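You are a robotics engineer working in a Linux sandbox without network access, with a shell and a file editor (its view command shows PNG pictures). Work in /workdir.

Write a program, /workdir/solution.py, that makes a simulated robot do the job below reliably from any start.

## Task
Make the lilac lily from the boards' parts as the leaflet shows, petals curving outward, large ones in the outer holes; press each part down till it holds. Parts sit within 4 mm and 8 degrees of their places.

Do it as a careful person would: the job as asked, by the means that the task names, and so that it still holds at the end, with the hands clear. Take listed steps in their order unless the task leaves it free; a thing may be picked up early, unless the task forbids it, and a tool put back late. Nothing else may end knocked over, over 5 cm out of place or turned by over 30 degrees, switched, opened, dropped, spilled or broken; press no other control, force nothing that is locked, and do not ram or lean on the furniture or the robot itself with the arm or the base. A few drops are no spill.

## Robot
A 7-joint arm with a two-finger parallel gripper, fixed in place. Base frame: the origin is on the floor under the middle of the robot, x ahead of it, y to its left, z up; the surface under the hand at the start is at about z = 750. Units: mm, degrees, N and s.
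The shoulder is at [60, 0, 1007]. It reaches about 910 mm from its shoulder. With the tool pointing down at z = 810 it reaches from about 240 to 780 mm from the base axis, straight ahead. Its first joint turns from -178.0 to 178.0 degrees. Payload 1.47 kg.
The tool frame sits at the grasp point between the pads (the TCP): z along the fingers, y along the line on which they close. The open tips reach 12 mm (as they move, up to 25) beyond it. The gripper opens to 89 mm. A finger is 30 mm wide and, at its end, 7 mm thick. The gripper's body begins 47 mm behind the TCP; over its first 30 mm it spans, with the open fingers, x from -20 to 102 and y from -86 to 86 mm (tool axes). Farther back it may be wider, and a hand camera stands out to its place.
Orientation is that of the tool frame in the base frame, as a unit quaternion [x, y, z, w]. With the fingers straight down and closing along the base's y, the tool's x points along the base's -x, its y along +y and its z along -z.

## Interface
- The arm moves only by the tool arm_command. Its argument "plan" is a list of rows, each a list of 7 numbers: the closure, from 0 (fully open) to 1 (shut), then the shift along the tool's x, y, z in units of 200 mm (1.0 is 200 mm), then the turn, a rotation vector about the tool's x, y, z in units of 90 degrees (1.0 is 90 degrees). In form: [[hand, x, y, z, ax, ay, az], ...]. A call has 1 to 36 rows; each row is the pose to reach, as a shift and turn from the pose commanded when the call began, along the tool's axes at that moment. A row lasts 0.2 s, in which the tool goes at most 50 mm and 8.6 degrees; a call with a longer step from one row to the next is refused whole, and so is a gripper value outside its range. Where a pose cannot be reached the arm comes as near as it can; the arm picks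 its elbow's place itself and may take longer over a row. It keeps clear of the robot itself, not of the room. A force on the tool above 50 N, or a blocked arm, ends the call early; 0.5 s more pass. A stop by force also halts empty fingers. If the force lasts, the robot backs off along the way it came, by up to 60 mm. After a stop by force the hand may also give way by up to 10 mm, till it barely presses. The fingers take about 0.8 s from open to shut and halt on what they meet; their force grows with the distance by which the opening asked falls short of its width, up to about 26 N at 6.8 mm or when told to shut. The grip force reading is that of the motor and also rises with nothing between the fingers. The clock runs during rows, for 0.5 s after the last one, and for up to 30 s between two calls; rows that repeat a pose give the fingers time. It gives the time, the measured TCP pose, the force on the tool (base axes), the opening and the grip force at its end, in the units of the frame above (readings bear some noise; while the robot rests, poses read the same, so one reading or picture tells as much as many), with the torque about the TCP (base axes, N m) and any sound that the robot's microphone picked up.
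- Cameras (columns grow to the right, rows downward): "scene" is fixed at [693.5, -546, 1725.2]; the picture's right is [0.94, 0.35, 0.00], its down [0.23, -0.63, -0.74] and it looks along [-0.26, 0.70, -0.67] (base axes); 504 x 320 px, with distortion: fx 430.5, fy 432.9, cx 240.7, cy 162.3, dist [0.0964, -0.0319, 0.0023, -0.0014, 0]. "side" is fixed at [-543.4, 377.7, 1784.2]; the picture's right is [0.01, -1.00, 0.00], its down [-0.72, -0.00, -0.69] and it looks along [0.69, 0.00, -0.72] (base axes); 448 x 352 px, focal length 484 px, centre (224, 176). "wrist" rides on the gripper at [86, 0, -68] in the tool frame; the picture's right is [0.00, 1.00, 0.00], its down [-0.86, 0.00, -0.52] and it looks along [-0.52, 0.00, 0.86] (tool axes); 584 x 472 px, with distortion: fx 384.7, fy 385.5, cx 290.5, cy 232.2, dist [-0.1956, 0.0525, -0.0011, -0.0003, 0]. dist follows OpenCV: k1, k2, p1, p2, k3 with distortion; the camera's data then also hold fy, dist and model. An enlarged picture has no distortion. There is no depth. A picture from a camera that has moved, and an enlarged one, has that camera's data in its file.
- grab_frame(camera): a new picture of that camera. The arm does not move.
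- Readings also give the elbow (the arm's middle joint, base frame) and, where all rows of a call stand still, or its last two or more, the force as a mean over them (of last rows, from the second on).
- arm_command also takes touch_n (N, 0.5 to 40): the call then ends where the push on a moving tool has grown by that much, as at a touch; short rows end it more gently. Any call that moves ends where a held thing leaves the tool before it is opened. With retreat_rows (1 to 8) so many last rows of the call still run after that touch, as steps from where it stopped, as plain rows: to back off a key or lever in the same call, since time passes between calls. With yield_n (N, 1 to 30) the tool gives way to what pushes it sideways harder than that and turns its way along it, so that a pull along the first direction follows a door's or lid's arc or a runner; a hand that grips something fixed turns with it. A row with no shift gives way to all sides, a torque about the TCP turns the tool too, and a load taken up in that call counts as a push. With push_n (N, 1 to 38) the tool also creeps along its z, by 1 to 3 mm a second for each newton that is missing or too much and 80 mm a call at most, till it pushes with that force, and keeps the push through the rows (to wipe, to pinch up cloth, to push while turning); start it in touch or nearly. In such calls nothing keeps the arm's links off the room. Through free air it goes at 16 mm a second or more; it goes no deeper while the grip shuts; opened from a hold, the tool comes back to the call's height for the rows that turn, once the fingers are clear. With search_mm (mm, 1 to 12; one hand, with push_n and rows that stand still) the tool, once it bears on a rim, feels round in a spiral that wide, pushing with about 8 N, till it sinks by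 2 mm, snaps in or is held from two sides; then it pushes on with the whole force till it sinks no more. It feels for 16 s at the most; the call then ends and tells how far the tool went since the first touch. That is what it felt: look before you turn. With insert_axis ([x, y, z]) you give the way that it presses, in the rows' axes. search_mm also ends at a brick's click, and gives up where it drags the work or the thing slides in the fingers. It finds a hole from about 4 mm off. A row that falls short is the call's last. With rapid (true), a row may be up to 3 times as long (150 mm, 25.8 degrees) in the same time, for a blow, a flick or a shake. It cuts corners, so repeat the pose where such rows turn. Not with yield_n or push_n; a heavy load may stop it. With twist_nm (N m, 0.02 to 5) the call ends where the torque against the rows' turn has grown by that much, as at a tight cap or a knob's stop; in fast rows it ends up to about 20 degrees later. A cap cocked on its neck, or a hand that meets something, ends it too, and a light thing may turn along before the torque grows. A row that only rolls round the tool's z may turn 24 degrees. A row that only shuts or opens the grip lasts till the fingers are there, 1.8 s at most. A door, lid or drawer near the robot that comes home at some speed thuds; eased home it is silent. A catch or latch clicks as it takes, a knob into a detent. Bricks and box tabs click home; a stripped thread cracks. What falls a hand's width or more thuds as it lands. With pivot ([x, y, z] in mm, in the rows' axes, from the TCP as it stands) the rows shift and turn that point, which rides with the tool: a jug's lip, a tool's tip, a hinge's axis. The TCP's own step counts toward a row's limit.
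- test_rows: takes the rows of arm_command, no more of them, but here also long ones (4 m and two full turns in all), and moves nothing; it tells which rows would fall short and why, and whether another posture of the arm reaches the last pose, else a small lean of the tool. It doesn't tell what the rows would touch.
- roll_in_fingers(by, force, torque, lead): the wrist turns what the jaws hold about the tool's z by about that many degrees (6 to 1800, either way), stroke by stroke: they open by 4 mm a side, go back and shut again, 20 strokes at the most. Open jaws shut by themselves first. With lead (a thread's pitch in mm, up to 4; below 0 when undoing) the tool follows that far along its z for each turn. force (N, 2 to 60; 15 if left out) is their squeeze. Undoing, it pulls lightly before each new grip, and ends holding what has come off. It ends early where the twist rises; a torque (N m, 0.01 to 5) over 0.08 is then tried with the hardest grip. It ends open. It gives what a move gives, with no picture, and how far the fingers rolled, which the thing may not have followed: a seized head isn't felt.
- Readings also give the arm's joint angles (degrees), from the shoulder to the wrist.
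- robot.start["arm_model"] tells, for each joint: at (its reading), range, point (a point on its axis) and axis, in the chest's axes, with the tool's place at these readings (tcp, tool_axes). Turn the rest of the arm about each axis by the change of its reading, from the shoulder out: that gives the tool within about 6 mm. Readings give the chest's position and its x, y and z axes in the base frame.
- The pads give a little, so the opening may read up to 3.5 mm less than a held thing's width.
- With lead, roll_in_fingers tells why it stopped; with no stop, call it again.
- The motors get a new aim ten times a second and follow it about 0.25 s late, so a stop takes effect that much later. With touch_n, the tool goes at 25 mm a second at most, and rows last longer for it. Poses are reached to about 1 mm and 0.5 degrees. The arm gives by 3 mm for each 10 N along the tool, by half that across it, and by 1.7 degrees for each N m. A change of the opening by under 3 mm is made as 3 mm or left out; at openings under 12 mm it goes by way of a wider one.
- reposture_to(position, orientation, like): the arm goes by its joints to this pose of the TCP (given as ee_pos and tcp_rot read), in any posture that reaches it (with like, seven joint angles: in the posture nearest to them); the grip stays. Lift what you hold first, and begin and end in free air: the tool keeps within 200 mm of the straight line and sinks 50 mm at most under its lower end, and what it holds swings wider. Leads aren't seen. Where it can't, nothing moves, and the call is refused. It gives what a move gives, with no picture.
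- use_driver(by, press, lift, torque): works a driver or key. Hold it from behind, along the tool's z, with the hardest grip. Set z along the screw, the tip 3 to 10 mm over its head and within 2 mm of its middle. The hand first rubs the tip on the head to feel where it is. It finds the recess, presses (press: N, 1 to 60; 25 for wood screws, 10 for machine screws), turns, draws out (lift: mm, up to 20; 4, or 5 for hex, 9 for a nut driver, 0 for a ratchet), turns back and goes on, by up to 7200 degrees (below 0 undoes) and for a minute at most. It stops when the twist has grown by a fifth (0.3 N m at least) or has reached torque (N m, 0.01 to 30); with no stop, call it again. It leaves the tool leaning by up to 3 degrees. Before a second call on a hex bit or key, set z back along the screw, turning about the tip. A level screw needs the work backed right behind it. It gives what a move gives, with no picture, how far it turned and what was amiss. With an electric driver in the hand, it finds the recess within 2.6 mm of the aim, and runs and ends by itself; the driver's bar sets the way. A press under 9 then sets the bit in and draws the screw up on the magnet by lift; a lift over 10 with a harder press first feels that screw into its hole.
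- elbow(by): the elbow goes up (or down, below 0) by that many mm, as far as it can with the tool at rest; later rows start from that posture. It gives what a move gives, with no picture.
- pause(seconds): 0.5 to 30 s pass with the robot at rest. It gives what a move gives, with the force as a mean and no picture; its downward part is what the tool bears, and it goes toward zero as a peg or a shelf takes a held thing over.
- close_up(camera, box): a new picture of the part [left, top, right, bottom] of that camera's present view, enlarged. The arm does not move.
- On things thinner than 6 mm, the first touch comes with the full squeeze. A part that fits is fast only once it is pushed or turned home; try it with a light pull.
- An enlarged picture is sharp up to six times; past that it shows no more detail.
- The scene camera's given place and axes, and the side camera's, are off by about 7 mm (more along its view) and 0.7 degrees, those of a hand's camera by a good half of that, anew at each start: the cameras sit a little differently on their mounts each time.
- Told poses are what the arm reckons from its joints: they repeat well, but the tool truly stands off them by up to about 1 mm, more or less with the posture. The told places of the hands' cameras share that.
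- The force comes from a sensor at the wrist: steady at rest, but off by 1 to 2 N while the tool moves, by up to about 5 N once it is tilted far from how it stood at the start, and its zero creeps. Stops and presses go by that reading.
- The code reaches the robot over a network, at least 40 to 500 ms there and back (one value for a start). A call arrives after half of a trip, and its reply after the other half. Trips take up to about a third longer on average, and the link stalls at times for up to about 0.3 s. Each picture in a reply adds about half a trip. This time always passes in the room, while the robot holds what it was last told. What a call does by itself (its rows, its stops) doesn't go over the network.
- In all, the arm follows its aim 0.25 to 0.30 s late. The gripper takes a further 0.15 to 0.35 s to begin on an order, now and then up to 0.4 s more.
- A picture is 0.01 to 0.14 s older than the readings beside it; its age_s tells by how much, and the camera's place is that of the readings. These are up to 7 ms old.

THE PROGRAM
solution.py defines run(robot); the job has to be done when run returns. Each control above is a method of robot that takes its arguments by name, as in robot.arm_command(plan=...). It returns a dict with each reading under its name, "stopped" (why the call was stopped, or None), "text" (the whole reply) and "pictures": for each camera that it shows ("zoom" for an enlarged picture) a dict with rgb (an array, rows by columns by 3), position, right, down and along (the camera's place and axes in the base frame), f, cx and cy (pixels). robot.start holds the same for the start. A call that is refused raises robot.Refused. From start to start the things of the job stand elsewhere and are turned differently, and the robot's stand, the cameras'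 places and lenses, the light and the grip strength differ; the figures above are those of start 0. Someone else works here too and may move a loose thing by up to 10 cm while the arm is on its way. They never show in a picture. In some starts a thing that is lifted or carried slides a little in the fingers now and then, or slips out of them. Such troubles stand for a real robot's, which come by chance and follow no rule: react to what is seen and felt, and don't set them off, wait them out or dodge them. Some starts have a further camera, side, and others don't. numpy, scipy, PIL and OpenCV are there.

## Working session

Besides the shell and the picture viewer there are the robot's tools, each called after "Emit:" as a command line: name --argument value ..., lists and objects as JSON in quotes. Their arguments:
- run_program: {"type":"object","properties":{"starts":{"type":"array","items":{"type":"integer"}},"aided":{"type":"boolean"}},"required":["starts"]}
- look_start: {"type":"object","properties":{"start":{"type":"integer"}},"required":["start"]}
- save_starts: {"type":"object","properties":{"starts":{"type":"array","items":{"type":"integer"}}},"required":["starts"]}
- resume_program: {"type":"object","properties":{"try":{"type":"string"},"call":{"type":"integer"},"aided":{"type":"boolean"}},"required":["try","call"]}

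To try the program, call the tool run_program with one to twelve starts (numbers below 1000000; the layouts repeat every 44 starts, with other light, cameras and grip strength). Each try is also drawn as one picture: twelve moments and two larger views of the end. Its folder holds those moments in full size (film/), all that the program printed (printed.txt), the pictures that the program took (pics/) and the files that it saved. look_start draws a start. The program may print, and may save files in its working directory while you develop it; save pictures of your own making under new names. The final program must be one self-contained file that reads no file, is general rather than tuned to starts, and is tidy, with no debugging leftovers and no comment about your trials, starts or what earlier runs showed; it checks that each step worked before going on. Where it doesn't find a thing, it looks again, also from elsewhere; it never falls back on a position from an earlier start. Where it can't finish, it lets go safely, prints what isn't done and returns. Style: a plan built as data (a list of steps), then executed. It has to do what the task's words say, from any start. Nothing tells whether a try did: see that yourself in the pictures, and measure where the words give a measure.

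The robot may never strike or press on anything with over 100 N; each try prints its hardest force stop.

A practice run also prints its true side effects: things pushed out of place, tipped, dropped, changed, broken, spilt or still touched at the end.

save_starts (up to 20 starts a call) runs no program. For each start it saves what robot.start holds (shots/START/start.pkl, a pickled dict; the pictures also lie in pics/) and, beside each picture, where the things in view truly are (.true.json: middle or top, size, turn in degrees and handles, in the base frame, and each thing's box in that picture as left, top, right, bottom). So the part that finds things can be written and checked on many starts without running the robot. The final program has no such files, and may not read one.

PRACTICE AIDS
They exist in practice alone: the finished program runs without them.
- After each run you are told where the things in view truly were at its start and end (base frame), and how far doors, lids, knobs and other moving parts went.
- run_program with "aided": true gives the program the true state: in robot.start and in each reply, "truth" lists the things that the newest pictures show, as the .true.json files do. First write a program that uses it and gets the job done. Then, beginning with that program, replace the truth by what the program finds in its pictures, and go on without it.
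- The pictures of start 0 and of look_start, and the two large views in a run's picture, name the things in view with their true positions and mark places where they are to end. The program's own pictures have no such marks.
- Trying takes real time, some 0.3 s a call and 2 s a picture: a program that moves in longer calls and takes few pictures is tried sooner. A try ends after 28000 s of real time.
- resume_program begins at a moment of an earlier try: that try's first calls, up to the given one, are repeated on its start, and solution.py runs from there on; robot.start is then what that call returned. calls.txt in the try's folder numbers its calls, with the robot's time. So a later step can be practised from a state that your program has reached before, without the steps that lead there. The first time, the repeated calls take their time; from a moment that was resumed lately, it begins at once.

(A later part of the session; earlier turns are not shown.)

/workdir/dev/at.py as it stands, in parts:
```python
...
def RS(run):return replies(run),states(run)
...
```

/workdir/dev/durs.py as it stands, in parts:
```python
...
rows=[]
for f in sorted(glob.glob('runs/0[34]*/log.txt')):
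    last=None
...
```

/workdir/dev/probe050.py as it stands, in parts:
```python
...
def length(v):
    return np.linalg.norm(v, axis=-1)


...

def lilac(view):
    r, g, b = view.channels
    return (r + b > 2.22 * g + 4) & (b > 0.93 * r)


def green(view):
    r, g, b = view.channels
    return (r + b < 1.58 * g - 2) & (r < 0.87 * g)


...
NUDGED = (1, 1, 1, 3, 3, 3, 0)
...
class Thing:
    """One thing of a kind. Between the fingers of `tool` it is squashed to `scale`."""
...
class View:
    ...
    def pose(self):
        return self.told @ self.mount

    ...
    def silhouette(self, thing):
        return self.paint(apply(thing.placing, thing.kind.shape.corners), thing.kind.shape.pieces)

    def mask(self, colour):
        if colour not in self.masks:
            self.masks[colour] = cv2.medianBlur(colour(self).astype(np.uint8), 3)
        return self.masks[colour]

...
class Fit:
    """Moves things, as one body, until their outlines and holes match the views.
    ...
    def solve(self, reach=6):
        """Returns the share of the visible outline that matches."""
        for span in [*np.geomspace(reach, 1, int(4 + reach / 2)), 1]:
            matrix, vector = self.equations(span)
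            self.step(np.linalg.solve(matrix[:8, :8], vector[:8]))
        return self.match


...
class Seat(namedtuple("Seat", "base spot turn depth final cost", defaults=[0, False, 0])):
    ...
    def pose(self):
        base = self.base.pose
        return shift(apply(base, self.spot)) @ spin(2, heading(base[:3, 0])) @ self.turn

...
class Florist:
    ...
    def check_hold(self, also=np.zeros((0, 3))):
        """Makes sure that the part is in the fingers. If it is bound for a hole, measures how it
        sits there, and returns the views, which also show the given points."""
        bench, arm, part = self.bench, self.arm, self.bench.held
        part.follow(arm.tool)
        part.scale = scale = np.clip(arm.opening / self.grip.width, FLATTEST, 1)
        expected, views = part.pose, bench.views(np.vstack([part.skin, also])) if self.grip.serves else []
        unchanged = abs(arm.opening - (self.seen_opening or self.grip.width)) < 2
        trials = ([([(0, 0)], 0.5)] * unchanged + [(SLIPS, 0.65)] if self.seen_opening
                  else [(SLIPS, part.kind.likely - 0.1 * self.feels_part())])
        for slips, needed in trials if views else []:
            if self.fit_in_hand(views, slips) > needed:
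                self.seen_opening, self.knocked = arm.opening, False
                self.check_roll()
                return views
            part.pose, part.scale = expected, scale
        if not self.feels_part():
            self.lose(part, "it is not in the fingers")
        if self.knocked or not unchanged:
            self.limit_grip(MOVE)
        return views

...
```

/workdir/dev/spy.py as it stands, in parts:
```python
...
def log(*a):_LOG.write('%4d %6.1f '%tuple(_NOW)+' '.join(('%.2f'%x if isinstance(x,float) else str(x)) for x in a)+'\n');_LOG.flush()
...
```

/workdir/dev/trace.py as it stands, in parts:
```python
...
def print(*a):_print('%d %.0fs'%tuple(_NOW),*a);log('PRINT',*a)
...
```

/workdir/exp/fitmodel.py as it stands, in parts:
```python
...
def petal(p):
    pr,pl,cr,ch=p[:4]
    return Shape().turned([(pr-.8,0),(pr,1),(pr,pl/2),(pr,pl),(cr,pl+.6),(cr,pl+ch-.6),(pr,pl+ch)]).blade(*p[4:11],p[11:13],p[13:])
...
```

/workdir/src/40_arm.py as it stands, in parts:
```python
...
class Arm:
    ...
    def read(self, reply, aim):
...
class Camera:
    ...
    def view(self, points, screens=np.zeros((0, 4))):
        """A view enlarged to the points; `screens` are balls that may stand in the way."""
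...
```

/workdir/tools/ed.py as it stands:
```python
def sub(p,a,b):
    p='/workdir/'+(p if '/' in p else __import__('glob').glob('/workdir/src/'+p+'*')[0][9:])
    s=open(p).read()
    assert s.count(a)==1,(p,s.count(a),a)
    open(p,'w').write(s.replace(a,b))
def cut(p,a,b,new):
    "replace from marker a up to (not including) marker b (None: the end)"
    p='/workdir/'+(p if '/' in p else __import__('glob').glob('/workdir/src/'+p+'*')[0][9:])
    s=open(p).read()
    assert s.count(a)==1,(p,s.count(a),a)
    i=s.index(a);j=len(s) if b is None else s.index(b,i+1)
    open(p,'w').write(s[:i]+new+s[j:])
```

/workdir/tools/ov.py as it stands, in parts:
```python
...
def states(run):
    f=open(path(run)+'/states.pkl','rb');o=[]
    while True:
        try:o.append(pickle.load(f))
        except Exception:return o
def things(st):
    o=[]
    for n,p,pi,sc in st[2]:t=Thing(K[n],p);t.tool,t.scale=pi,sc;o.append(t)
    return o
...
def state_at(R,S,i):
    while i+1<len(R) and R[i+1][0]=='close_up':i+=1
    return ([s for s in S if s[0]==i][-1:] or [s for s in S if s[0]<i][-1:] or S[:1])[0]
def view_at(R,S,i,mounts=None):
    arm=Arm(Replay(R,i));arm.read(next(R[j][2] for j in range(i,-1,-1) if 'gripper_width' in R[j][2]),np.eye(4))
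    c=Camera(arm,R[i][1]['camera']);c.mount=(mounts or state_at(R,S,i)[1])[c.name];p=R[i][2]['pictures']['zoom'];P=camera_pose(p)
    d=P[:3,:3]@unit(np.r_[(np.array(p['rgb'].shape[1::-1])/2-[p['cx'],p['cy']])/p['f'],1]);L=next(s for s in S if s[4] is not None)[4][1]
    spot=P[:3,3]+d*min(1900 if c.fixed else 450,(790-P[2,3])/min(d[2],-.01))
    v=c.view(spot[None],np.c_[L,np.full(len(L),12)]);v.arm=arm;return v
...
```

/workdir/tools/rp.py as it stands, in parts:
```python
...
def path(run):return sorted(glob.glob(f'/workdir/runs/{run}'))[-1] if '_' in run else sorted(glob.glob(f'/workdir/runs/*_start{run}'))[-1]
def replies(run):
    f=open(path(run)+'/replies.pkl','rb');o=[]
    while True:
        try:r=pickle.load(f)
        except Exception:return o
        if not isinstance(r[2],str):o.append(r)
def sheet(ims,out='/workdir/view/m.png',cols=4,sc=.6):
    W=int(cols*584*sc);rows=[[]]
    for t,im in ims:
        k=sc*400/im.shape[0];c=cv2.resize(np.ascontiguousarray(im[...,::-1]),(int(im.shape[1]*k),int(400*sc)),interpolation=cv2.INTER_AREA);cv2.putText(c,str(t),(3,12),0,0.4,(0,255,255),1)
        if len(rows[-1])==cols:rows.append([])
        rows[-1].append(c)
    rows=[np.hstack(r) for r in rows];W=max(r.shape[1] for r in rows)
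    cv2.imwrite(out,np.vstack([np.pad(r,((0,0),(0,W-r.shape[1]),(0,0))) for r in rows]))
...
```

View /workdir/view/m.png

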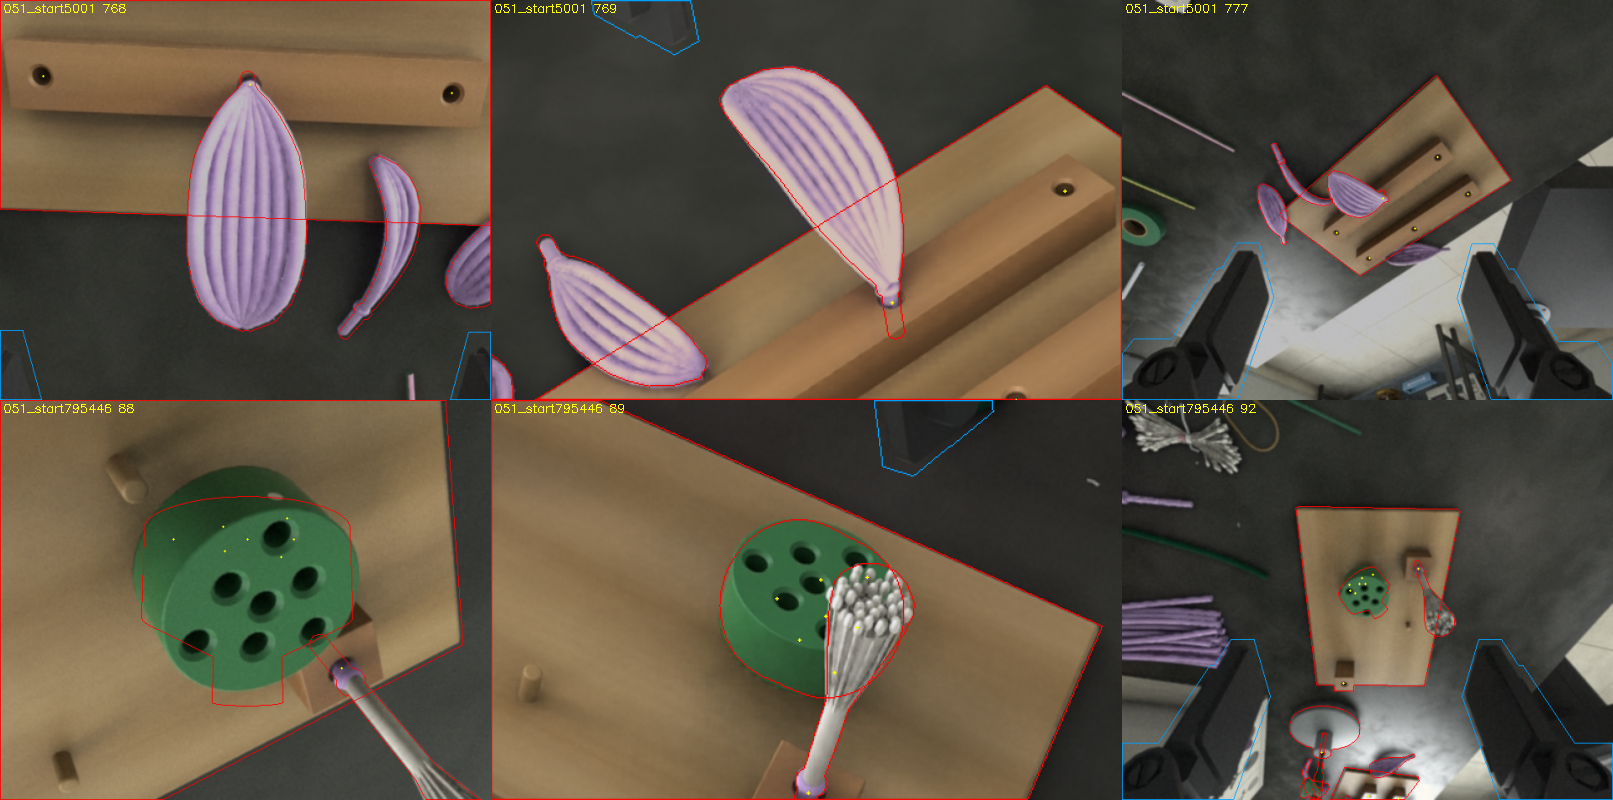

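```bash
cd /workdir; cat src/30_vision.py
```

```text
# ---------------------------------------------------------------- vision

HOLE_PATCH = np.array([(x, y, 0) for x, y in product(np.linspace(-5.5, 5.5, 15), repeat=2)
                       if np.hypot(x, y) < 5.7])
UPSIDE_DOWN = about(28 * Z, spin(0, 180))   # so turned, the calyx has nearly the same outline from above


class View:
    """An undistorted picture of a spot. `mount` is the correction of its camera's `told` pose."""

    def __init__(self, picture, camera, spot):
        self.rgb = cv2.GaussianBlur(picture["rgb"] * camera.gains, (0, 0), 0.7)
        self.channels = cv2.split(self.rgb)
        self.size = np.array(self.rgb.shape[1::-1])
        self.focus, self.centre = picture["f"], np.array([picture["cx"], picture["cy"]]) - 0.5
        self.told, self.mount = camera.told, camera.mount
        self.distance = length(spot - self.pose[:3, 3])
        self.scale = self.focus / self.distance
        self.masks, self.fields = {}, {}
        self.hidden, self.hides_held = np.zeros((2, *self.rgb.shape[:2]), np.uint8)

    def mark_hand(self, tool, corners):
        """Notes what the hand hides. Of a finger beyond a held part, only one face can hide that."""
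        eye = apply(inverse(tool), self.pose[:3, 3])
        for box in corners.reshape(-1, 8, 3):
            beyond = (box[:, 1] > max(0, eye[1] - 5)).all() or (box[:, 1] < min(0, eye[1] + 5)).all()
            face = slice(4, 8) if eye[0] > 0 else slice(4)
            self.hidden |= self.paint(apply(tool, box), [slice(8)])
            self.hides_held |= self.paint(apply(tool, box), [face if beyond else slice(8)])

    def mark_balls(self, balls):
        """Notes what is hidden by those balls that are in front of the spot."""
        for pixel, depth, ball in zip(*self.project(balls[:, :3]), balls):
            if ball[3] < depth and length(ball[:3] - self.pose[:3, 3]) < self.distance:
                for image in (self.hidden, self.hides_held):
                    cv2.circle(image, pixel.astype(int).tolist(), int(ball[3] * self.focus / depth), 1, -1)

    @property
    def pose(self):
        return self.told @ self.mount

    def project(self, points):
        """Pixels and depths of points of the base frame."""
        pose = self.pose
        seen = (points - pose[:3, 3]) @ pose[:3, :3]
        depth = np.maximum(seen[..., 2], 10)
        return seen[..., :2] / depth[..., None] * self.focus + self.centre, depth

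    def read(self, image, pixels):
        column, row = np.moveaxis(np.round(pixels).astype(int).clip(0, self.size - 1), -1, 0)
        return image[row, column]

    def shows(self, pixels, blind=None):
        inside = ((pixels > 5) & (pixels < self.size - 6)).all(-1)
        return inside & (self.read(self.hidden if blind is None else blind, pixels) == 0)

    def paint(self, corners, pieces):
        image = np.zeros(self.rgb.shape[:2], np.uint8)
        pixels = np.round(self.project(corners)[0] * 16).astype(np.int32)
        for piece in pieces:
            cv2.fillConvexPoly(image, cv2.convexHull(pixels[piece]), 1, 8, 4)
        return image

    def silhouette(self, thing):
        return self.paint(apply(thing.placing, thing.kind.shape.corners), thing.kind.shape.pieces)

    def mask(self, colour):
        if colour not in self.masks:
            self.masks[colour] = cv2.medianBlur(colour(self).astype(np.uint8), 3)
        return self.masks[colour]

    def field(self, colour):
        """The distance from each pixel to the colour, and its slopes."""
        if colour not in self.fields:
            mask = self.mask(colour)
            outside, inside = (cv2.distanceTransform(m, cv2.DIST_L2, 5).clip(0, 999)
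                               for m in (1 - mask, mask))
            distance = cv2.GaussianBlur(outside - inside, (0, 0), 1)
            self.fields[colour] = np.dstack([distance, *np.gradient(distance)[::-1]])
        return self.fields[colour]

    def blind_to(self, thing, others, held):
        """Where the outline of a thing cannot be told from the fingers or from other things."""
        blind = np.zeros_like(self.hidden)
        depth = self.project(thing.middle)[1]
        for other in others:
            hides = other.kind.freedom is LOOSE and self.project(other.middle)[1] < depth
            if other is not thing and (hides or other.kind.colour in (thing.kind.colour, lilac)):
                blind |= self.silhouette(other)
        blind = cv2.dilate(blind, None, iterations=int(1.5 * self.focus / depth) + 1)
        return blind | (self.hides_held if held else self.hidden)

    def edge_offsets(self, thing, blind, reach):
        """Outline pixels with their depths and normals, and how far outside them the edge is."""
        pixels, depths = self.project(apply(thing.placing, thing.kind.shape.corners))
        scale = self.focus / depths.mean()
        points, normals = [np.zeros((0, 2))], [np.zeros((0, 2))]
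        for line in cv2.findContours(self.silhouette(thing), cv2.RETR_LIST, cv2.CHAIN_APPROX_NONE)[0]:
            if len(line) > 20:
                index = np.arange(0, len(line), int(np.clip(2 * scale, 2, 12)))
                near = line[(index + np.arange(-3, 4)[:, None]) % len(line), 0]
                points.append(near[2:5].mean(0))
                normals.append(unit((near[-1] - near[0])[:, ::-1] * [-1, 1]))
        points, normals = np.vstack(points), np.vstack(normals)
        shown = self.shows(points, blind)
        points, normals = points[shown], normals[shown]
        if not len(points):
            return np.zeros((0, 6))
        span = int(min(reach * scale, 80)) + 6
        steps = np.arange(-span, span + 1)
        grid = (points[:, None] + normals[:, None] * steps[:, None]).astype(np.float32)
        inside = self.read(self.mask(thing.kind.colour), grid) > 0
        leaves = inside[:, 3:-5] & ~inside[:, 4:-4]
        nearest = np.where(leaves, abs(steps[4:-4] - 0.5), np.inf).argmin(1)[:, None]
        window = nearest + np.arange(1, 6)
        contrast = length(np.diff(cv2.remap(self.rgb, grid, None, cv2.INTER_LINEAR), axis=1))
        weight = np.take_along_axis(contrast, window, 1) ** 4 + 1e-9
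        offsets = (weight * (steps[window] + 0.5)).sum(1) / weight.sum(1)
        return np.c_[points, depths[cKDTree(pixels).query(points)[1]], normals,
                     np.where(leaves.any(1), offsets, np.nan)]

    def hole_offsets(self, thing, blind):
        """The same for the dark middles of a thing's holes, along columns and along rows."""
        holes = thing.kind.shape.holes
        pixels, depths = self.project(apply(thing.placing, holes))
        patches = self.project(apply(thing.placing, holes[:, None] + HOLE_PATCH))[0]
        shown = self.shows(patches, blind).all(1)
        if not shown.any() or between(thing.pose[:3, 2], self.pose[:3, 3] - thing.middle) > 62:
            return np.zeros((0, 6))
        light = cv2.remap(self.rgb, patches.astype(np.float32), None, cv2.INTER_LINEAR).sum(2) + 1
        dark = np.maximum(0, 0.65 - light / np.percentile(light, 85, axis=1)[:, None]) + 1e-9
        offsets = (dark[..., None] * patches).sum(1) / dark.sum(1)[:, None] - pixels
        offsets[dark.mean(1) < 0.03] = np.nan
        return np.vstack([np.c_[pixels, depths, 0 * pixels + way, offsets @ way][shown]
                          for way in np.eye(2)])

    def evidence(self, thing, blind, reach):
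        """Points of a thing, which are on its outline, and which way, how far and how surely they are off."""
        edges, holes = self.edge_offsets(thing, blind, reach), self.hole_offsets(thing, blind)
        rows = np.vstack([edges, np.repeat(holes, 12 if thing.kind.freedom is FLAT else 2, 0)])
        rays, depths, normals = (rows[:, :2] - self.centre) / self.focus, rows[:, 2], rows[:, 3:5]
        points = apply(self.pose, np.c_[rays, np.ones(len(rays))] * depths[:, None])
        ways = np.c_[normals, -(normals * rays).sum(1)] @ self.pose[:3, :3].T
        pixel = depths / self.focus
        return points, np.arange(len(rows)) < len(edges), ways, rows[:, 5] * pixel, 0.5 + 0.7 * pixel


def camera_pose(picture):
    axes = Rotation.from_matrix(np.c_[picture["right"], picture["down"], picture["along"]])
    return frame(axes.as_matrix(), picture["position"])


def leverage(pose, points, ways):
    """How far points go along their ways for each shift and turn in the frame of a pose."""
    return np.c_[ways @ pose[:3, :3], np.radians(np.cross(points - pose[:3, 3], ways)) @ pose[:3, :3]]


class Fit:
    """Moves things, as one body, until their outlines and holes match the views.

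    For a held thing, `pads` is the frame in which it can shift and turn.
    """

    def __init__(self, things, views, others=(), freedom=None, pads=None):
        self.things, self.pads = things, pads
        self.sights = [(thing, view, view.blind_to(thing, others, held=pads is not None))
                       for thing in things for view in views]
        self.stiffness = 1 / (np.r_[freedom or things[0].kind.freedom, 0.08] + 1e-5) ** 2
        self.motion = np.zeros(8)
        self.match = self.matched = 0

    @property
    def pivot(self):
        return shift(self.things[0].middle) if self.pads is None else self.pads

    def equations(self, reach, mounts=()):
        """Normal equations in the body's shift, turn, squash and swell, and the mounts' shifts and turns."""
        matrix = np.diag(np.r_[self.stiffness, np.zeros(6 * len(mounts))])
        vector = np.r_[-self.stiffness * self.motion, np.zeros(6 * len(mounts))]
        matched, total, pivot = 0, 10, self.pivot
        for thing, view, blind in self.sights:
            points, on_outline, ways, offsets, noise = view.evidence(thing, blind, reach)
            offsets = np.nan_to_num(offsets, nan=1e6) - on_outline * self.motion[7]
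            _, across, _, middle = thing.tool[:3].T
            slopes = np.column_stack([
                leverage(pivot, apply(inverse(thing.squash), points), ways @ thing.squash[:3, :3]),
                (ways @ across) * ((points - middle) @ across), on_outline,
                *(-leverage(view.pose, points, ways) * (mount is view.mount) for mount in mounts)])
            weights = 1 / (noise * (1 + (offsets / (0.4 * noise + 0.4 * reach)) ** 2)) ** 2
            matrix += slopes.T * weights @ slopes
            vector += slopes.T * weights @ offsets
            matched, total = matched + (abs(offsets) < noise).sum(), total + len(offsets)
        self.match, self.matched = matched / total, matched
        return matrix, vector

    def step(self, motion):
        self.motion += motion
        change = self.pivot @ twist(motion) @ inverse(self.pivot)
        for thing in self.things:
            thing.pose = change @ thing.pose
            thing.scale = min(1, thing.scale * np.exp(motion[6]))

    def solve(self, reach=6):
        """Returns the share of the visible outline that matches."""
        for span in [*np.geomspace(reach, 1, int(4 + reach / 2)), 1]:
            matrix, vector = self.equations(span)
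            self.step(np.linalg.solve(matrix[:8, :8], vector[:8]))
        return self.match


def turn_to_holes(calyx, views, others, pads):
    """Turns a calyx round, or over, if that explains its holes clearly better; tells whether it did."""
    turns = spin(2, np.r_[0:60:2, -60:0:2])
    turns, votes = np.vstack([turns, UPSIDE_DOWN @ turns]), np.repeat([0.0, -3.0], len(turns))
    for view in views:
        copy = Thing(CALYX, calyx.pose)
        fit = Fit([copy], [view], others, SHIFTED, pads)
        fit.solve(4)
        for k, turn in enumerate(turns):
            offsets = view.hole_offsets(Thing(CALYX, copy.pose @ turn), fit.sights[0][2])[:, 5]
            votes[k] += np.nansum(np.exp(-(length(offsets.reshape(2, -1).T) / view.scale / 1.5) ** 2))
    better = votes.max() > votes[0] + 1.5
    if better:
        calyx.pose = calyx.pose @ turns[votes.argmax()]
    return better


def best_fit(thing, poses, views, others, reach=6, freedom=None, pads=None):
    """Fits a thing from one pose after another till it matches well; keeps the best, returns its match."""
    best, others = (-1, thing), [other for other in others if other is not thing]
    for pose in poses:
        trial = Thing(thing.kind, pose, thing.tool, thing.scale)
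        match = Fit([trial], views, others, freedom, pads).solve(reach)
        if thing.kind is CALYX and match > 0.3 and turn_to_holes(trial, views, others, pads):
            match = Fit([trial], views, others, freedom, pads).solve(2)
        if match > best[0] + 0.03:
            best = (match, trial)
        if match > thing.kind.likely + 0.25:
            break
    thing.pose, thing.scale = best[1].pose, best[1].scale
    return best[0]


def calibrate(cameras, scenes, reach):
    """Fits the cameras' mounts together with scenes (things, views), and corrects them in place."""
    fits = [Fit([thing], views, things) for things, views in scenes for thing in things]
    mounts = [camera.mount for camera in cameras]
    stiffness = 1 / np.concatenate([camera.doubt for camera in cameras]) ** 2
    for span in np.geomspace(reach, 1, 8):
        total, pull = np.diag(stiffness), -stiffness * np.concatenate([*map(untwist, mounts)])
        parts = []
        for fit in fits:
            matrix, vector = fit.equations(span, mounts)
            parts.append(np.linalg.solve(matrix[:8, :8], np.c_[matrix[:8, 8:], vector[:8]]))
            total += matrix[8:, 8:] - matrix[8:, :8] @ parts[-1][:, :-1]
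            pull += vector[8:] - matrix[8:, :8] @ parts[-1][:, -1]
        motions = np.linalg.solve(total, pull)
        for mount, motion in zip(mounts, motions.reshape(-1, 6)):
            mount[:] = mount @ twist(motion)
        for fit, part in zip(fits, parts):
            fit.step(part[:, -1] - part[:, :-1] @ motions)


def aim_roughly(mount, boards, views):
    """Turns a mount until the boards, and not their surroundings, cover the wood in its views."""
    views = [view for view in views if view.mount is mount]
    grid = np.array(list(product(range(-136, 137, 8), range(-92, 93, 8), [8])))
    points = np.array([apply(board.pose, grid) for board in boards])

    def cover(turn):
        mount[:] = turn
        return (coloured_share(views, wood, points)[0] @ board_pattern(*grid.T[:2])).sum()

    mount[:] = max((spin(0, a) @ spin(1, b) for a, b in product(np.arange(-2.6, 2.7, 0.2), repeat=2)),
                   key=cover)


def coloured_share(views, colour, points):
    """For each point, the share of the views showing it that see the colour there, and their number."""
    hits = count = np.zeros(points.shape[:-1])
    for view in views:
        pixels = view.project(points)[0]
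        shown = view.shows(pixels)
        hits, count = hits + shown * view.read(view.mask(colour), pixels), count + shown
    return hits / np.maximum(count, 1), count


def find_patch(views, colour, height, pattern, yaws, allowed):
    """The pose on the table at which a pattern (above 0: the colour, below 0: not it) fits best."""
    grid = np.stack(np.meshgrid(np.arange(-100.0, 1100, 4), np.arange(-900.0, 900, 4),
                                [TABLE + height], indexing="ij"), -1)[:, :, 0]
    share, count = coloured_share(views, colour, grid)
    permitted = allowed(grid)
    local = grid[:101, :101] - grid[50, 50]
    best = (0, None)
    for yaw in yaws:
        weights = pattern(*np.moveaxis(apply(spin(2, -yaw), local)[..., :2], -1, 0))
        score = permitted
        for image, zone in ((share, weights > 0), ((count > 0) - share, weights < 0)):
            score = score * cv2.filter2D(image, -1, zone / zone.sum(), borderType=cv2.BORDER_CONSTANT)
        if score.max() > best[0]:
            spot = grid[np.unravel_index(score.argmax(), score.shape)] - height * Z
            best = (score.max(), shift(spot) @ spin(2, yaw))
    return best


def guesses(kind, views, turns, spots, keep):
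    """Draws many poses into the kind's colour at once; returns the best distinct ones as things."""
    points = kind.shape.sample(36) - kind.shape.middle
    for softness in np.geomspace(12, 1.5, 20):
        arms = points @ turns.transpose(0, 2, 1)
        matrix, vector, cost = 0.5 * np.eye(6), 0, 0
        for view in views:
            pixels, depths = view.project(arms + spots[:, None])
            field, shown = view.read(view.field(kind.colour), pixels), view.shows(pixels)
            misses = np.maximum(field[..., 0] * depths / view.focus, 0) * shown
            inward = -(field[..., 1:] * (pixels - view.centre)).sum(-1) / view.focus
            ways = np.dstack([field[..., 1:], inward]) @ view.pose[:3, :3].T
            slopes = np.dstack([ways, np.cross(arms, ways) / 30])
            weighted = slopes.transpose(0, 2, 1) * ((misses > 0) / (1 + (misses / softness) ** 2))[:, None]
            matrix, vector = matrix + weighted @ slopes, vector - weighted @ misses[..., None]
            cost = cost + (np.minimum(misses, 4) + 0.7 * ~shown).mean(1)
        motion = 1.3 * np.linalg.solve(matrix, vector)[..., 0]
        order = cost.argsort()[:max(60, int(0.92 * len(cost)))]
        spots = (spots + motion[:, :3])[order]
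        turns = (Rotation.from_rotvec(motion[:, 3:] / 30).as_matrix() @ turns)[order]
    found = []
    for turn, spot in zip(turns, spots):
        thing = Thing(kind, frame(turn, spot) @ shift(-kind.shape.middle))
        if len(found) < keep and not any(alike(thing, other) for other in found):
            found.append(thing)
    return found


def alike(a, b):
    same_axis = between(a.pose[:3, 2], b.pose[:3, 2]) < 30
    return same_axis and cKDTree(a.skin).query(b.skin[::9])[0].max() < 10


def recognise(kinds, views, spot, others):
    """The thing of one of these kinds that best explains what is at a spot, and its match."""
    best = (0, None)
    turns = Rotation.random(260, random_state=1).as_matrix()
    for kind in kinds:
        anchors = np.resize(kind.shape.sample(13) - kind.shape.middle, (260, 3, 1))
        for thing in guesses(kind, views, turns, spot - 0.5 * (turns @ anchors)[..., 0], 5):
            poses = [thing.pose] + [thing.pose @ UPSIDE_DOWN] * (kind is CALYX)
            match = best_fit(thing, poses, views, others)
            if match > best[0] and supported(thing, others):
                best = (match, thing)
    return best


def supported(thing, others):
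    """Whether a thing rests on something; an end of it may hang over the table's edge."""
    heights = thing.skin[:, 2] - TABLE
    gap = cKDTree(np.vstack([other.skin for other in others])).query(thing.skin)[0].min()
    return np.percentile(heights, 20) > -3 and min(heights.min(), gap) < 6


def discover(wanted, views, centre, radius, known):
    """Finds things of the wanted kinds, all of one colour, near a spot and apart from known ones."""
    wanted, found, colour, likely = list(wanted), [], wanted[0].colour, wanted[0].likely
    across = np.arange(-radius, radius, 4.0)
    cells = np.stack(np.meshgrid(centre[0] + across, centre[1] + across,
                                 np.arange(TABLE + 3, centre[2] + 110, 4)), -1).reshape(-1, 3)
    cells = cells[length((cells - centre)[:, :2]) < np.where(cells[:, 2] < TABLE + 130, radius, 90)]
    share, count = coloured_share(views, colour, cells)
    cells = cells[(share > 0.74) & (count >= max(2, 0.6 * len(views)))]

    def apart(points, thing, distance):
        return cKDTree(thing.skin).query(points, distance_upper_bound=distance + 1)[0] > distance

    for thing in known:
        if thing.kind.colour is colour:
            cells = cells[apart(cells, thing, 10)]
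    untried, options = cells, []
    for rounds_left in range(8 + 5 * len(wanted), -len(wanted), -1):
        searching = rounds_left > 0 and len(untried) > 6
        options.sort(key=lambda option: option[0])
        if options and options[-1][0] > likely + (0.27 if searching else 0.05):
            thing = options.pop()[1]
            found.append(thing)
            wanted.remove(thing.kind)
            untried = untried[apart(untried, thing, 10)]
            options = [(Fit([other], views, known + found).solve(3), other) for _, other in options
                       if other.kind in wanted and apart(other.skin, thing, 4).mean() > 0.7]
        elif wanted and searching:
            seeds = untried[::len(untried) // 500 + 1]
            seed = seeds[cKDTree(untried).query_ball_point(seeds, 22, return_length=True).argmax()]
            match, thing = recognise(dict.fromkeys(wanted), views, seed, known + found)
            untried = untried[length(untried - seed) > 22]
            if match > likely - 0.05 and all(apart(thing.skin, other, 3).mean() > 0.7
                                             for other in known + found if other.kind.colour is colour):
                options.append((match, thing))
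                untried = untried[apart(untried, thing, 5)]
    return found
```

```bash
cd /workdir; cat dev/at.py; cat dev/replay.py | head -50; cat tools/ov.py | head -40
```

```text
__name__='x';exec(open('/workdir/tools/ov.py').read())
from functools import lru_cache
@lru_cache(2)
def RS(run):return replies(run),states(run)
def bench_at(run,i,first=False):
    R,S=RS(run);st=[s for s in S if s[0]<=i][-1]
    if first:st=[s for s in S if s[0]==st[0]][0]
    rb=Replay(R,0);b=Bench(rb,[s.part for s in PLAN]);b.arm.read(next(R[j][2] for j in range(i,-1,-1) if 'gripper_width' in R[j][2]),np.eye(4))
    b.things=things(st);b.flower=[b.things[k] for k in st[3]];b.leaflet=next(s for s in S if s[4] is not None)[4][1]
    fence(b)
    for c in [b.wrist]+b.fixed:c.mount[:]=st[1][c.name]
    if st[5] is not None:b.held=b.things.pop();b.held.follow(b.arm.tool)
    return b
def step_of(kind):return next(s for s in PLAN if s.part is kind)
# replay.py RUN : runs the dev build against recorded replies, in runs/rep_<start>
import sys,os,runpy;sys.path.insert(0,'/workdir/tools')
from rp import *
R=replies(sys.argv[1])
class Done(BaseException):pass
class Robot:
    class Refused(Exception):pass
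    start=R[0][2];n=0
    def __getattr__(s,name):
        def call(**kw):
            s.n+=1
            if s.n>=len(R) or R[s.n][0]!=name:raise Done()
            return R[s.n][2]
        return call
d='/workdir/runs/rep_'+sys.argv[1].split('start')[-1];os.makedirs(d,exist_ok=True);os.chdir(d)
try:runpy.run_path('/workdir/solution.py')['run'](Robot())
except Done:pass
# ov.py cols scale run:calls ...  -> pictures with the model outlines as believed just after each
exec(open('/workdir/dev/off.py').read())
K={k.name:k for k in (HOLDER,PETAL_BOARD,STEM_BOARD,*GRIP_MAKERS)}
def states(run):
    f=open(path(run)+'/states.pkl','rb');o=[]
    while True:
        try:o.append(pickle.load(f))
        except Exception:return o
def things(st):
    o=[]
    for n,p,pi,sc in st[2]:t=Thing(K[n],p);t.tool,t.scale=pi,sc;o.append(t)
    return o
class Replay:
    def __init__(s,R,i):s.start=R[0][2];s.r=R[i][2]
    def close_up(s,**k):return s.r
def state_at(R,S,i):
    while i+1<len(R) and R[i+1][0]=='close_up':i+=1
    return ([s for s in S if s[0]==i][-1:] or [s for s in S if s[0]<i][-1:] or S[:1])[0]
def view_at(R,S,i,mounts=None):
    arm=Arm(Replay(R,i));arm.read(next(R[j][2] for j in range(i,-1,-1) if 'gripper_width' in R[j][2]),np.eye(4))
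    c=Camera(arm,R[i][1]['camera']);c.mount=(mounts or state_at(R,S,i)[1])[c.name];p=R[i][2]['pictures']['zoom'];P=camera_pose(p)
    d=P[:3,:3]@unit(np.r_[(np.array(p['rgb'].shape[1::-1])/2-[p['cx'],p['cy']])/p['f'],1]);L=next(s for s in S if s[4] is not None)[4][1]
    spot=P[:3,3]+d*min(1900 if c.fixed else 450,(790-P[2,3])/min(d[2],-.01))
    v=c.view(spot[None],np.c_[L,np.full(len(L),12)]);v.arm=arm;return v
if __name__=='__main__':
  ims=[]
  for a in sys.argv[3:]:
    run,c=a.split(':');R=replies(run);S=states(run)
    for i in [i for p in c.split(',') for i in range(int(p.split('-')[0]),int(p.split('-')[-1])+1)]:
        if i<len(R) and R[i][0]=='close_up':
            v=view_at(R,S,i);im=overlay(v,things(state_at(R,S,i)))
            cv2.drawContours(im,cv2.findContours(v.hidden,cv2.RETR_LIST,cv2.CHAIN_APPROX_NONE)[0],-1,(0,160,255),1)
            ims.append((f'{run} {i}',im))
  sheet(ims,cols=int(sys.argv[1]),sc=float(sys.argv[2]))
```

```bash
cd /workdir; cat dev/off.py | head -30; cat > dev/blown.py <<'E'
exec(open('/workdir/dev/at.py').read())
R,S=RS('051_start5001')
ims=[]
pics=[768,769]+[i for i in range(370,400) if R[i][0]=='close_up'][:6]
for i in pics:
    v=view_at(R,S,i); raw=R[i][2]['pictures']['zoom']['rgb']
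    th=[t for t in things(state_at(R,S,i)) if t.kind.colour is lilac]
    sil=np.zeros_like(v.hidden)
    for t in th: sil|=v.silhouette(t)
    m=v.mask(lilac); miss=(cv2.erode(sil,None,iterations=4)>0)&(m==0)&(v.hidden==0)
    print(i,R[i][1]['camera'],'raw max',np.percentile(raw.reshape(-1,3),[99,99.9,100],axis=0).tolist(),'miss',miss.sum(),np.percentile(raw[miss],[10,50,90],axis=0).tolist() if miss.any() else '','norm',np.median(v.rgb[miss],0) if miss.any() else '')
    im=raw.copy(); cv2.drawContours(im,cv2.findContours(m,cv2.RETR_LIST,cv2.CHAIN_APPROX_NONE)[0],-1,(255,0,0),1); ims.append((str(i),im))
sheet(ims,cols=4,sc=1)
E
python dev/blown.py
```

```text
import sys,glob,time;sys.path.insert(0,'/workdir/tools')
from rp import *
for f in sorted(glob.glob('/workdir/src/*.py')):exec(compile(open(f).read(),f,'exec'))
np.set_printoptions(precision=1,suppress=True,linewidth=200)
NAME={'holder':'stem holder','petal board':'petal board','stem board':'stem board','stem':'taped lily','leaf pair':'leaf pair','calyx':'calyx','large petal':'large lily','small petal':'small lily','stamen bunch':'lily stamen'}
def truths(R):
    T={}
    for n,kw,r in R:
        for t in r.get('truth') or []:T[t['name'],tuple(t['centre'])]=t
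    return list(T.values())
def centre(th):
    c=th.kind.shape.corners;m=(c.min(0)+c.max(0))/2
    if th.kind.freedom is FLAT:m[2]=c[:,2].max()/2
    return apply(th.pose,m)
def err(th,T):
    c=centre(th);t=[t for t in T if NAME[th.kind.name] in t['name']]
    if not t:return np.full(4,np.nan)
    t=min(t,key=lambda t:length(c-t['centre']));return np.r_[c-t['centre'],between(th.pose[:3,2],Z)-t['tilt']]
def overlay(v,things):
    im=v.rgb.clip(0,255).astype(np.uint8).copy()
    for t in things:
        cv2.drawContours(im,cv2.findContours(v.silhouette(t),cv2.RETR_LIST,cv2.CHAIN_APPROX_NONE)[0],-1,(255,0,0),1)
        for p in v.project(apply(t.placing,t.kind.shape.holes))[0]:cv2.circle(im,tuple(np.round(p).astype(int).clip(-999,999)),1,(255,255,0),-1)
    return im

def fence(b):
    l,r=b.things[0].pose,b.things[1].pose;b.row=shift((l+r)[:3,3]/2)@spin(2,heading((r-l)[:3,3]));b.keep_out=apply(b.row,KEEP_OUT)
768 wrist raw max [[255.0, 243.0, 255.0], [255.0, 255.0, 255.0], [255.0, 255.0, 255.0]] miss 6056 [[251.0, 229.0, 252.0], [255.0, 239.0, 255.0], [255.0, 248.0, 255.0]] norm [190.2 177.5 191.8]
769 scene raw max [[255.0, 255.0, 255.0], [255.0, 255.0, 255.0], [255.0, 255.0, 255.0]] miss 9398 [[238.0, 221.0, 254.0], [254.0, 243.0, 255.0], [255.0, 255.0, 255.0]] norm [206.5 179.6 179.8]
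373 wrist raw max [[255.0, 255.0, 251.0], [255.0, 255.0, 255.0], [255.0, 255.0, 255.0]] miss 11768 [[83.0, 60.0, 42.0], [94.0, 69.0, 49.0], [118.0, 91.0, 63.0]] norm [70.4 51.4 37. ]
374 scene raw max [[255.0, 255.0, 255.0], [255.0, 255.0, 255.0], [255.0, 255.0, 255.0]] miss 0  norm 
375 wrist raw max [[241.0, 239.0, 231.0], [249.0, 248.0, 245.0], [255.0, 255.0, 254.0]] miss 11935 [[75.0, 54.0, 38.0], [86.0, 62.0, 44.0], [108.0, 83.0, 58.0]] norm [64.3 46.7 33.4]
376 scene raw max [[255.0, 255.0, 255.0], [255.0, 255.0, 255.0], [255.0, 255.0, 255.0]] miss 0  norm 
378 scene raw max [[255.0, 255.0, 255.0], [255.0, 255.0, 255.0], [255.0, 255.0, 255.0]] miss 0  norm 
380 wrist raw max [[243.0, 242.0, 236.0], [252.0, 253.0, 251.0], [255.0, 255.0, 255.0]] miss 278 [[3.0, 0.0, 2.700000000000003], [154.0, 118.5, 86.0], [164.0, 129.0, 111.30000000000001]] norm [116.1  89.8  64.7]
```

View /workdir/view/m.png

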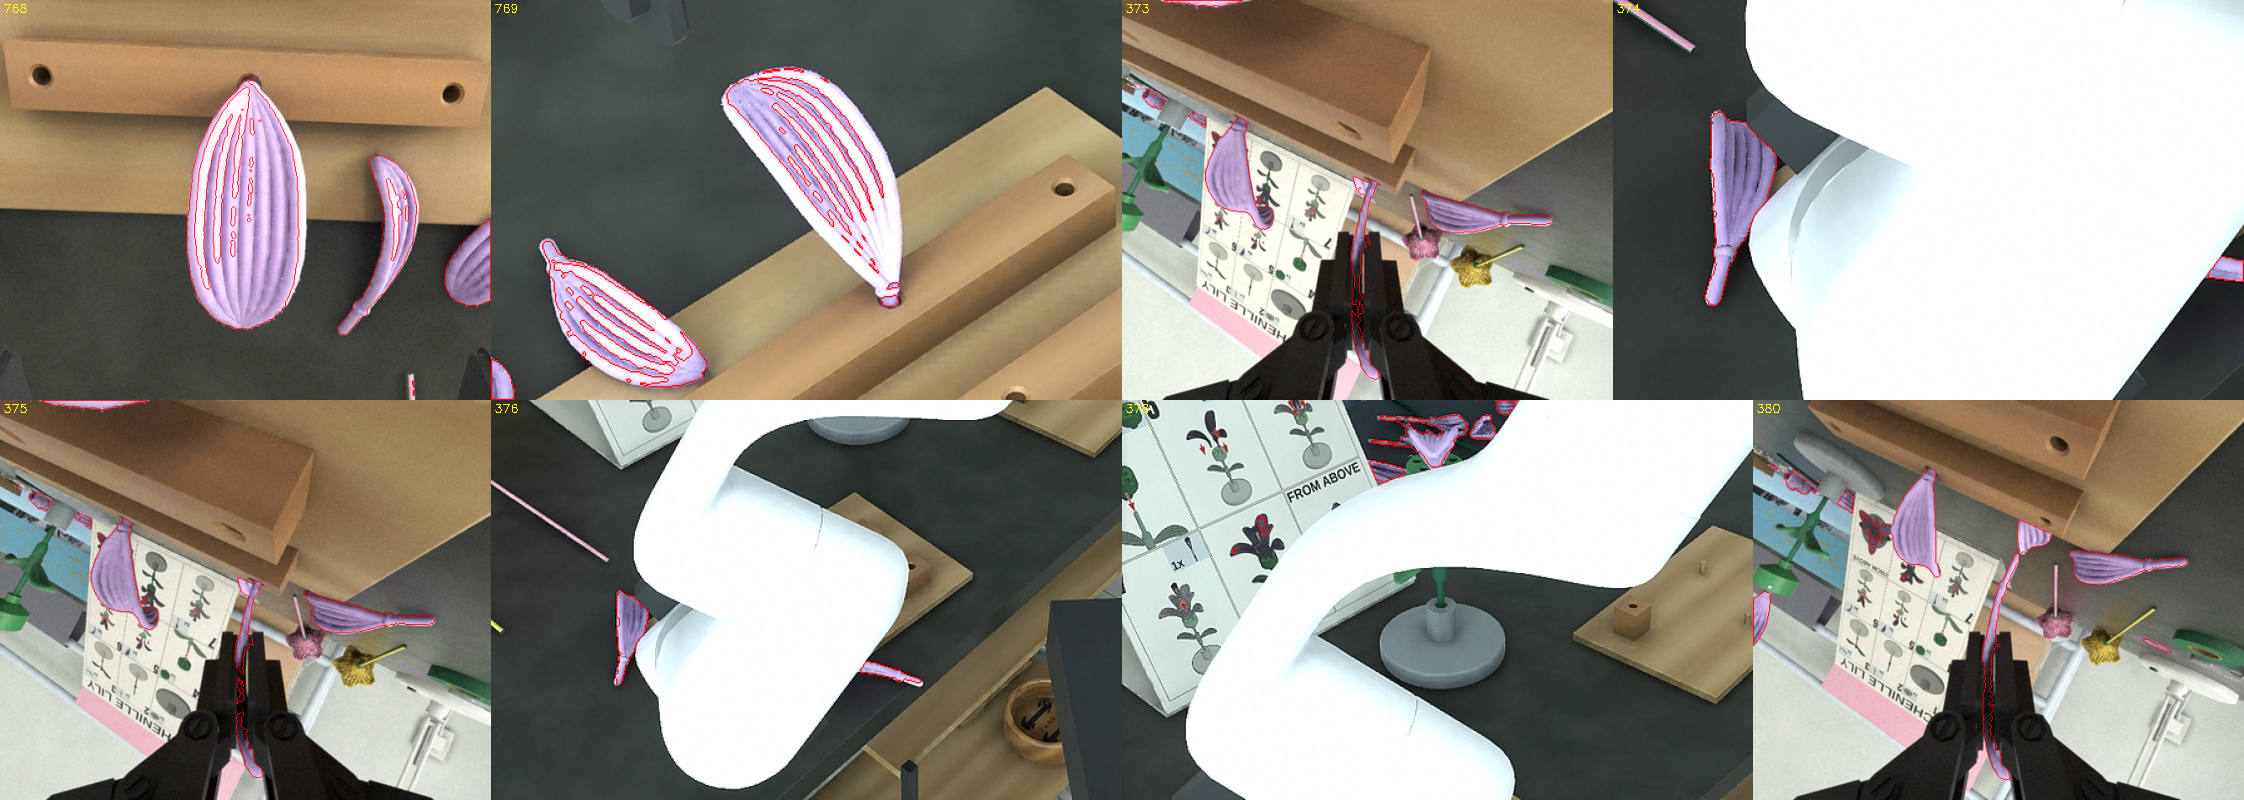

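```bash
cd /workdir; PYTHONPATH=tools python - <<'E'
from ed import *
sub('25','''def lilac(view):
    r, g, b = view.channels
    return (r + b > 2.22 * g + 4) & (b > 0.93 * r)
''','''def lilac(view):
    """Takes in the overexposed patches that lie close along the colour."""
    r, g, b = view.channels
    found = (r + b > 2.22 * g + 4) & (b > 0.93 * r)
    gaps = cv2.distanceTransform(cv2.medianBlur(np.uint8(~found), 3), cv2.DIST_L2, 3)
    patches = cv2.connectedComponents(np.uint8(view.glare))[1]
    close = np.bincount(patches.ravel(), (gaps < 8 * view.scale).ravel() - 0.8) > 0
    return found | view.glare & close[patches]
''')
sub('30','''        self.channels = cv2.split(self.rgb)
''','''        self.channels, self.glare = cv2.split(self.rgb), picture["rgb"][..., 2] > 247
''')
E
cat > dev/glare.py <<'E'
exec(open('/workdir/dev/at.py').read())
import re,os
def job(run):
    R,S=replies(run),states(run); out=[]
    for l in open(path(run)+'/log.txt'):
        m=re.match(r'\s*(\d+)\s+[\d.]+\s+fit (pick_up|inspect|fit_in_hand) ([\d.]+) .*(large|small) petal@\[(.*?)\]',l)
        if not m: continue
        i=int(m[1]); idx=[]
        while R[i][0]=='close_up' and len(idx)<3: idx.append(i); i-=1
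        if not idx: continue
        st=state_at(R,S,idx[0]); T=things(st); p=np.array(m[5].split(),float)
        c=[t for t in T if t.kind.colour is lilac and length(t.pose[:3,3]-p)<6]
        if not c: continue
        V=[view_at(R,S,j) for j in idx]
        if not any((v.glare&(cv2.dilate(v.silhouette(c[0]),None,iterations=5)>0)).sum()>20 for v in V): continue
        r=[]
        for on in (1,0):
            for v in V: v.masks={}; v.glare=v.glare&bool(on); v.scale=v.focus/length(c[0].middle-v.pose[:3,3])
            t=Thing(c[0].kind,c[0].pose,c[0].tool,c[0].scale)
            r.append(Fit([t],V,[o for o in T if o is not c[0]],NUDGED,c[0].tool if m[2]=='fit_in_hand' else None).solve(4))
        out.append((run,int(m[1]),m[2],r[1],r[0]))
    return out
from multiprocessing import get_context
import __main__; __main__.job=job; job.__module__='__main__'
runs=[os.path.basename(os.path.dirname(f)) for f in sorted(glob.glob('/workdir/runs/0[45][1245]*/states.pkl'))]
with get_context('fork').Pool(4) as P:
    for o in P.imap(job,runs):
        if o:
            A=np.array([x[3:] for x in o]); d=A[:,1]-A[:,0]
            print(o[0][0],len(o),'old %.2f new %.2f  min old %.2f new %.2f  worst change %.2f at %s'%(*A.mean(0),*A.min(0),d.min(),o[d.argmin()][1:3]))
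E
timeout 560 python dev/glare.py
```

```text
041_start100 74 old 0.81 new 0.81  min old 0.01 new 0.01  worst change -0.03 at (662, 'fit_in_hand')
041_start106 17 old 0.83 new 0.83  min old 0.64 new 0.64  worst change -0.02 at (610, 'fit_in_hand')
041_start111 60 old 0.77 new 0.77  min old 0.33 new 0.33  worst change -0.02 at (369, 'fit_in_hand')
041_start115 11 old 0.86 new 0.86  min old 0.77 new 0.77  worst change -0.00 at (421, 'fit_in_hand')
041_start116 10 old 0.77 new 0.77  min old 0.60 new 0.60  worst change -0.01 at (526, 'fit_in_hand')
041_start139 7 old 0.77 new 0.77  min old 0.68 new 0.69  worst change -0.01 at (421, 'fit_in_hand')
041_start147 55 old 0.76 new 0.81  min old 0.57 new 0.57  worst change -0.03 at (358, 'fit_in_hand')
041_start181 57 old 0.63 new 0.63  min old 0.24 new 0.23  worst change -0.04 at (592, 'fit_in_hand')
041_start186 52 old 0.79 new 0.80  min old 0.45 new 0.40  worst change -0.04 at (266, 'fit_in_hand')
041_start27 1 old 0.95 new 0.95  min old 0.95 new 0.95  worst change 0.00 at (261, 'inspect')
041_start45 54 old 0.80 new 0.80  min old 0.58 new 0.58  worst change -0.03 at (271, 'fit_in_hand')
042_start100 68 old 0.81 new 0.82  min old 0.14 new 0.14  worst change -0.02 at (660, 'fit_in_hand')
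042_start111 62 old 0.76 new 0.76  min old 0.30 new 0.30  worst change -0.04 at (472, 'pick_up')
042_start116 13 old 0.84 new 0.84  min old 0.71 new 0.73  worst change -0.01 at (335, 'fit_in_hand')
042_start222 8 old 0.85 new 0.85  min old 0.73 new 0.73  worst change -0.00 at (258, 'fit_in_hand')
042_start225 1 old 0.93 new 0.93  min old 0.93 new 0.93  worst change 0.00 at (496, 'inspect')
042_start234 50 old 0.79 new 0.80  min old 0.60 new 0.60  worst change -0.02 at (295, 'fit_in_hand')
042_start236 55 old 0.83 new 0.84  min old 0.59 new 0.57  worst change -0.04 at (227, 'fit_in_hand')
042_start237 62 old 0.83 new 0.84  min old 0.65 new 0.65  worst change -0.03 at (230, 'fit_in_hand')
042_start242 46 old 0.83 new 0.83  min old 0.56 new 0.56  worst change -0.02 at (382, 'fit_in_hand')
042_start248 63 old 0.76 new 0.77  min old 0.48 new 0.48  worst change -0.02 at (232, 'fit_in_hand')
042_start249 36 old 0.83 new 0.83  min old 0.57 new 0.57  worst change -0.01 at (663, 'pick_up')
044_start30 42 old 0.80 new 0.80  min old 0.56 new 0.58  worst change -0.01 at (410, 'fit_in_hand')
044_start31 39 old 0.84 new 0.84  min old 0.56 new 0.56  worst change -0.01 at (531, 'fit_in_hand')
045_start32 48 old 0.82 new 0.82  min old 0.61 new 0.61  worst change -0.03 at (306, 'inspect')
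045_start33 12 old 0.76 new 0.75  min old 0.53 new 0.53  worst change -0.01 at (637, 'fit_in_hand')
045_start34 65 old 0.81 new 0.81  min old 0.64 new 0.64  worst change -0.04 at (300, 'fit_in_hand')
045_start35 41 old 0.81 new 0.81  min old 0.55 new 0.55  worst change -0.03 at (208, 'fit_in_hand')
045_start36 50 old 0.81 new 0.81  min old 0.50 new 0.50  worst change -0.05 at (293, 'fit_in_hand')
045_start37 62 old 0.81 new 0.81  min old 0.64 new 0.59  worst change -0.15 at (473, 'fit_in_hand')
045_start38 49 old 0.81 new 0.82  min old 0.55 new 0.55  worst change -0.01 at (299, 'fit_in_hand')
045_start39 5 old 0.80 new 0.80  min old 0.74 new 0.74  worst change 0.00 at (324, 'pick_up')
045_start40 49 old 0.85 new 0.84  min old 0.68 new 0.67  worst change -0.17 at (457, 'fit_in_hand')
045_start41 44 old 0.82 new 0.82  min old 0.60 new 0.60  worst change -0.01 at (276, 'fit_in_hand')
051_start5001 63 old 0.54 new 0.80  min old 0.32 new 0.47  worst change -0.03 at (388, 'fit_in_hand')
051_start5008 4 old 0.76 new 0.76  min old 0.69 new 0.71  worst change -0.00 at (530, 'fit_in_hand')
051_start5022 70 old 0.81 new 0.81  min old 0.40 new 0.40  worst change -0.15 at (659, 'fit_in_hand')
051_start795446 42 old 0.78 new 0.79  min old 0.13 new 0.14  worst change -0.01 at (512, 'fit_in_hand')
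```

```bash
cd /workdir; python tools/lg.py 051_start5001 368 412 | grep -v recognise | cut -c1-200
```

```text
369 in_hand 0.71 sc 0.48 large err[1.5 -0.3 -0.8] tilt 20/18 yaw 30/28
369 fit confirm 0.86 [0.3 -0.4 -0.3 0 0 0.3] board err[0.4 -0.4 -0.1] tilt 0/0 yaw -48/-48
371 r10 {touch_n: 3} [101 492 833.9] F [-0.5 -0.7 -0.1] w 5.50 26.50 TOUCH
371 < lower False h 15.1
372 r6 {push_n: 6.3} [100.4 492.8 822] F [-0.3 -0.2 3.6] w 5.50 26.90
374 in_hand 0.65 sc 0.48 large err[1.8 -0.4 0.4] tilt 21/18 yaw 31/30
374 fit confirm 0.38 [0.1 -0.1 -0.1 0 0 0.3] board err[1.4 0.6 -0.2] tilt 0/0 yaw -48/-48
376 < find_again board err[-16.4 -15.3 -0.2] tilt 0/0 yaw -48/-48
377 PRINT large: its seat has been moved
378 < find_again holder err[0.1 0.5 -0.7] tilt 0/0 yaw 1/-39
379 > line_up board [-75 15 9.5] final=False up [0 0 100] yaw 80
381 in_hand 0.72 sc 0.47 large err[1.2 -0.1 0.7] tilt 19/17 yaw 32/32
381 fit confirm 0.21 [0.2 -0.2 0 0 0 0.1] board err[-16.2 -15.5 -0.2] tilt 0/0 yaw -48/-48
383 < find_again board err[0.8 0.1 -0.2] tilt 0/0 yaw -47/-48
384 PRINT large: its seat has been moved
385 < find_again holder err[0.1 0.5 -0.7] tilt 0/0 yaw 1/-39
386 > line_up board [-75 15 9.5] final=False up [0 0 100] yaw 80
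388 in_hand 0.72 sc 0.47 large err[1 0.7 0.4] tilt 20/18 yaw 33/33
388 fit confirm 0.67 [-0.4 0 -0.2 0 0 -0.1] board err[0.4 0.1 -0.4] tilt 0/0 yaw -47/-48
392 in_hand 0.70 sc 0.48 large err[2 0.9 0.9] tilt 21/18 yaw 32/32
392 fit confirm 0.40 [0.1 -0.1 -0.1 0 0 -0.1] board err[0.5 0 -0.4] tilt 0/0 yaw -48/-47
394 < find_again board err[-15.2 -14.4 -0.4] tilt 0/0 yaw -47/-47
395 PRINT large: its seat has been moved
396 < find_again holder err[0.1 0.5 -0.7] tilt 0/0 yaw 1/-39
399 > line_up board [-232 54 12] final=False up [-92 -21 32] yaw -67
401 in_hand 0.38 sc 0.47 large err[-0.4 -0.7 -0.7] tilt 68/70 yaw -113/-117
401 in_hand 0.38 sc 0.47 large err[-0.4 -0.7 -0.7] tilt 68/70 yaw -113/-117
408 fit inspect 0.33 large err[-0.2 9.6 15.8] tilt 69/71 yaw -121/-137
```

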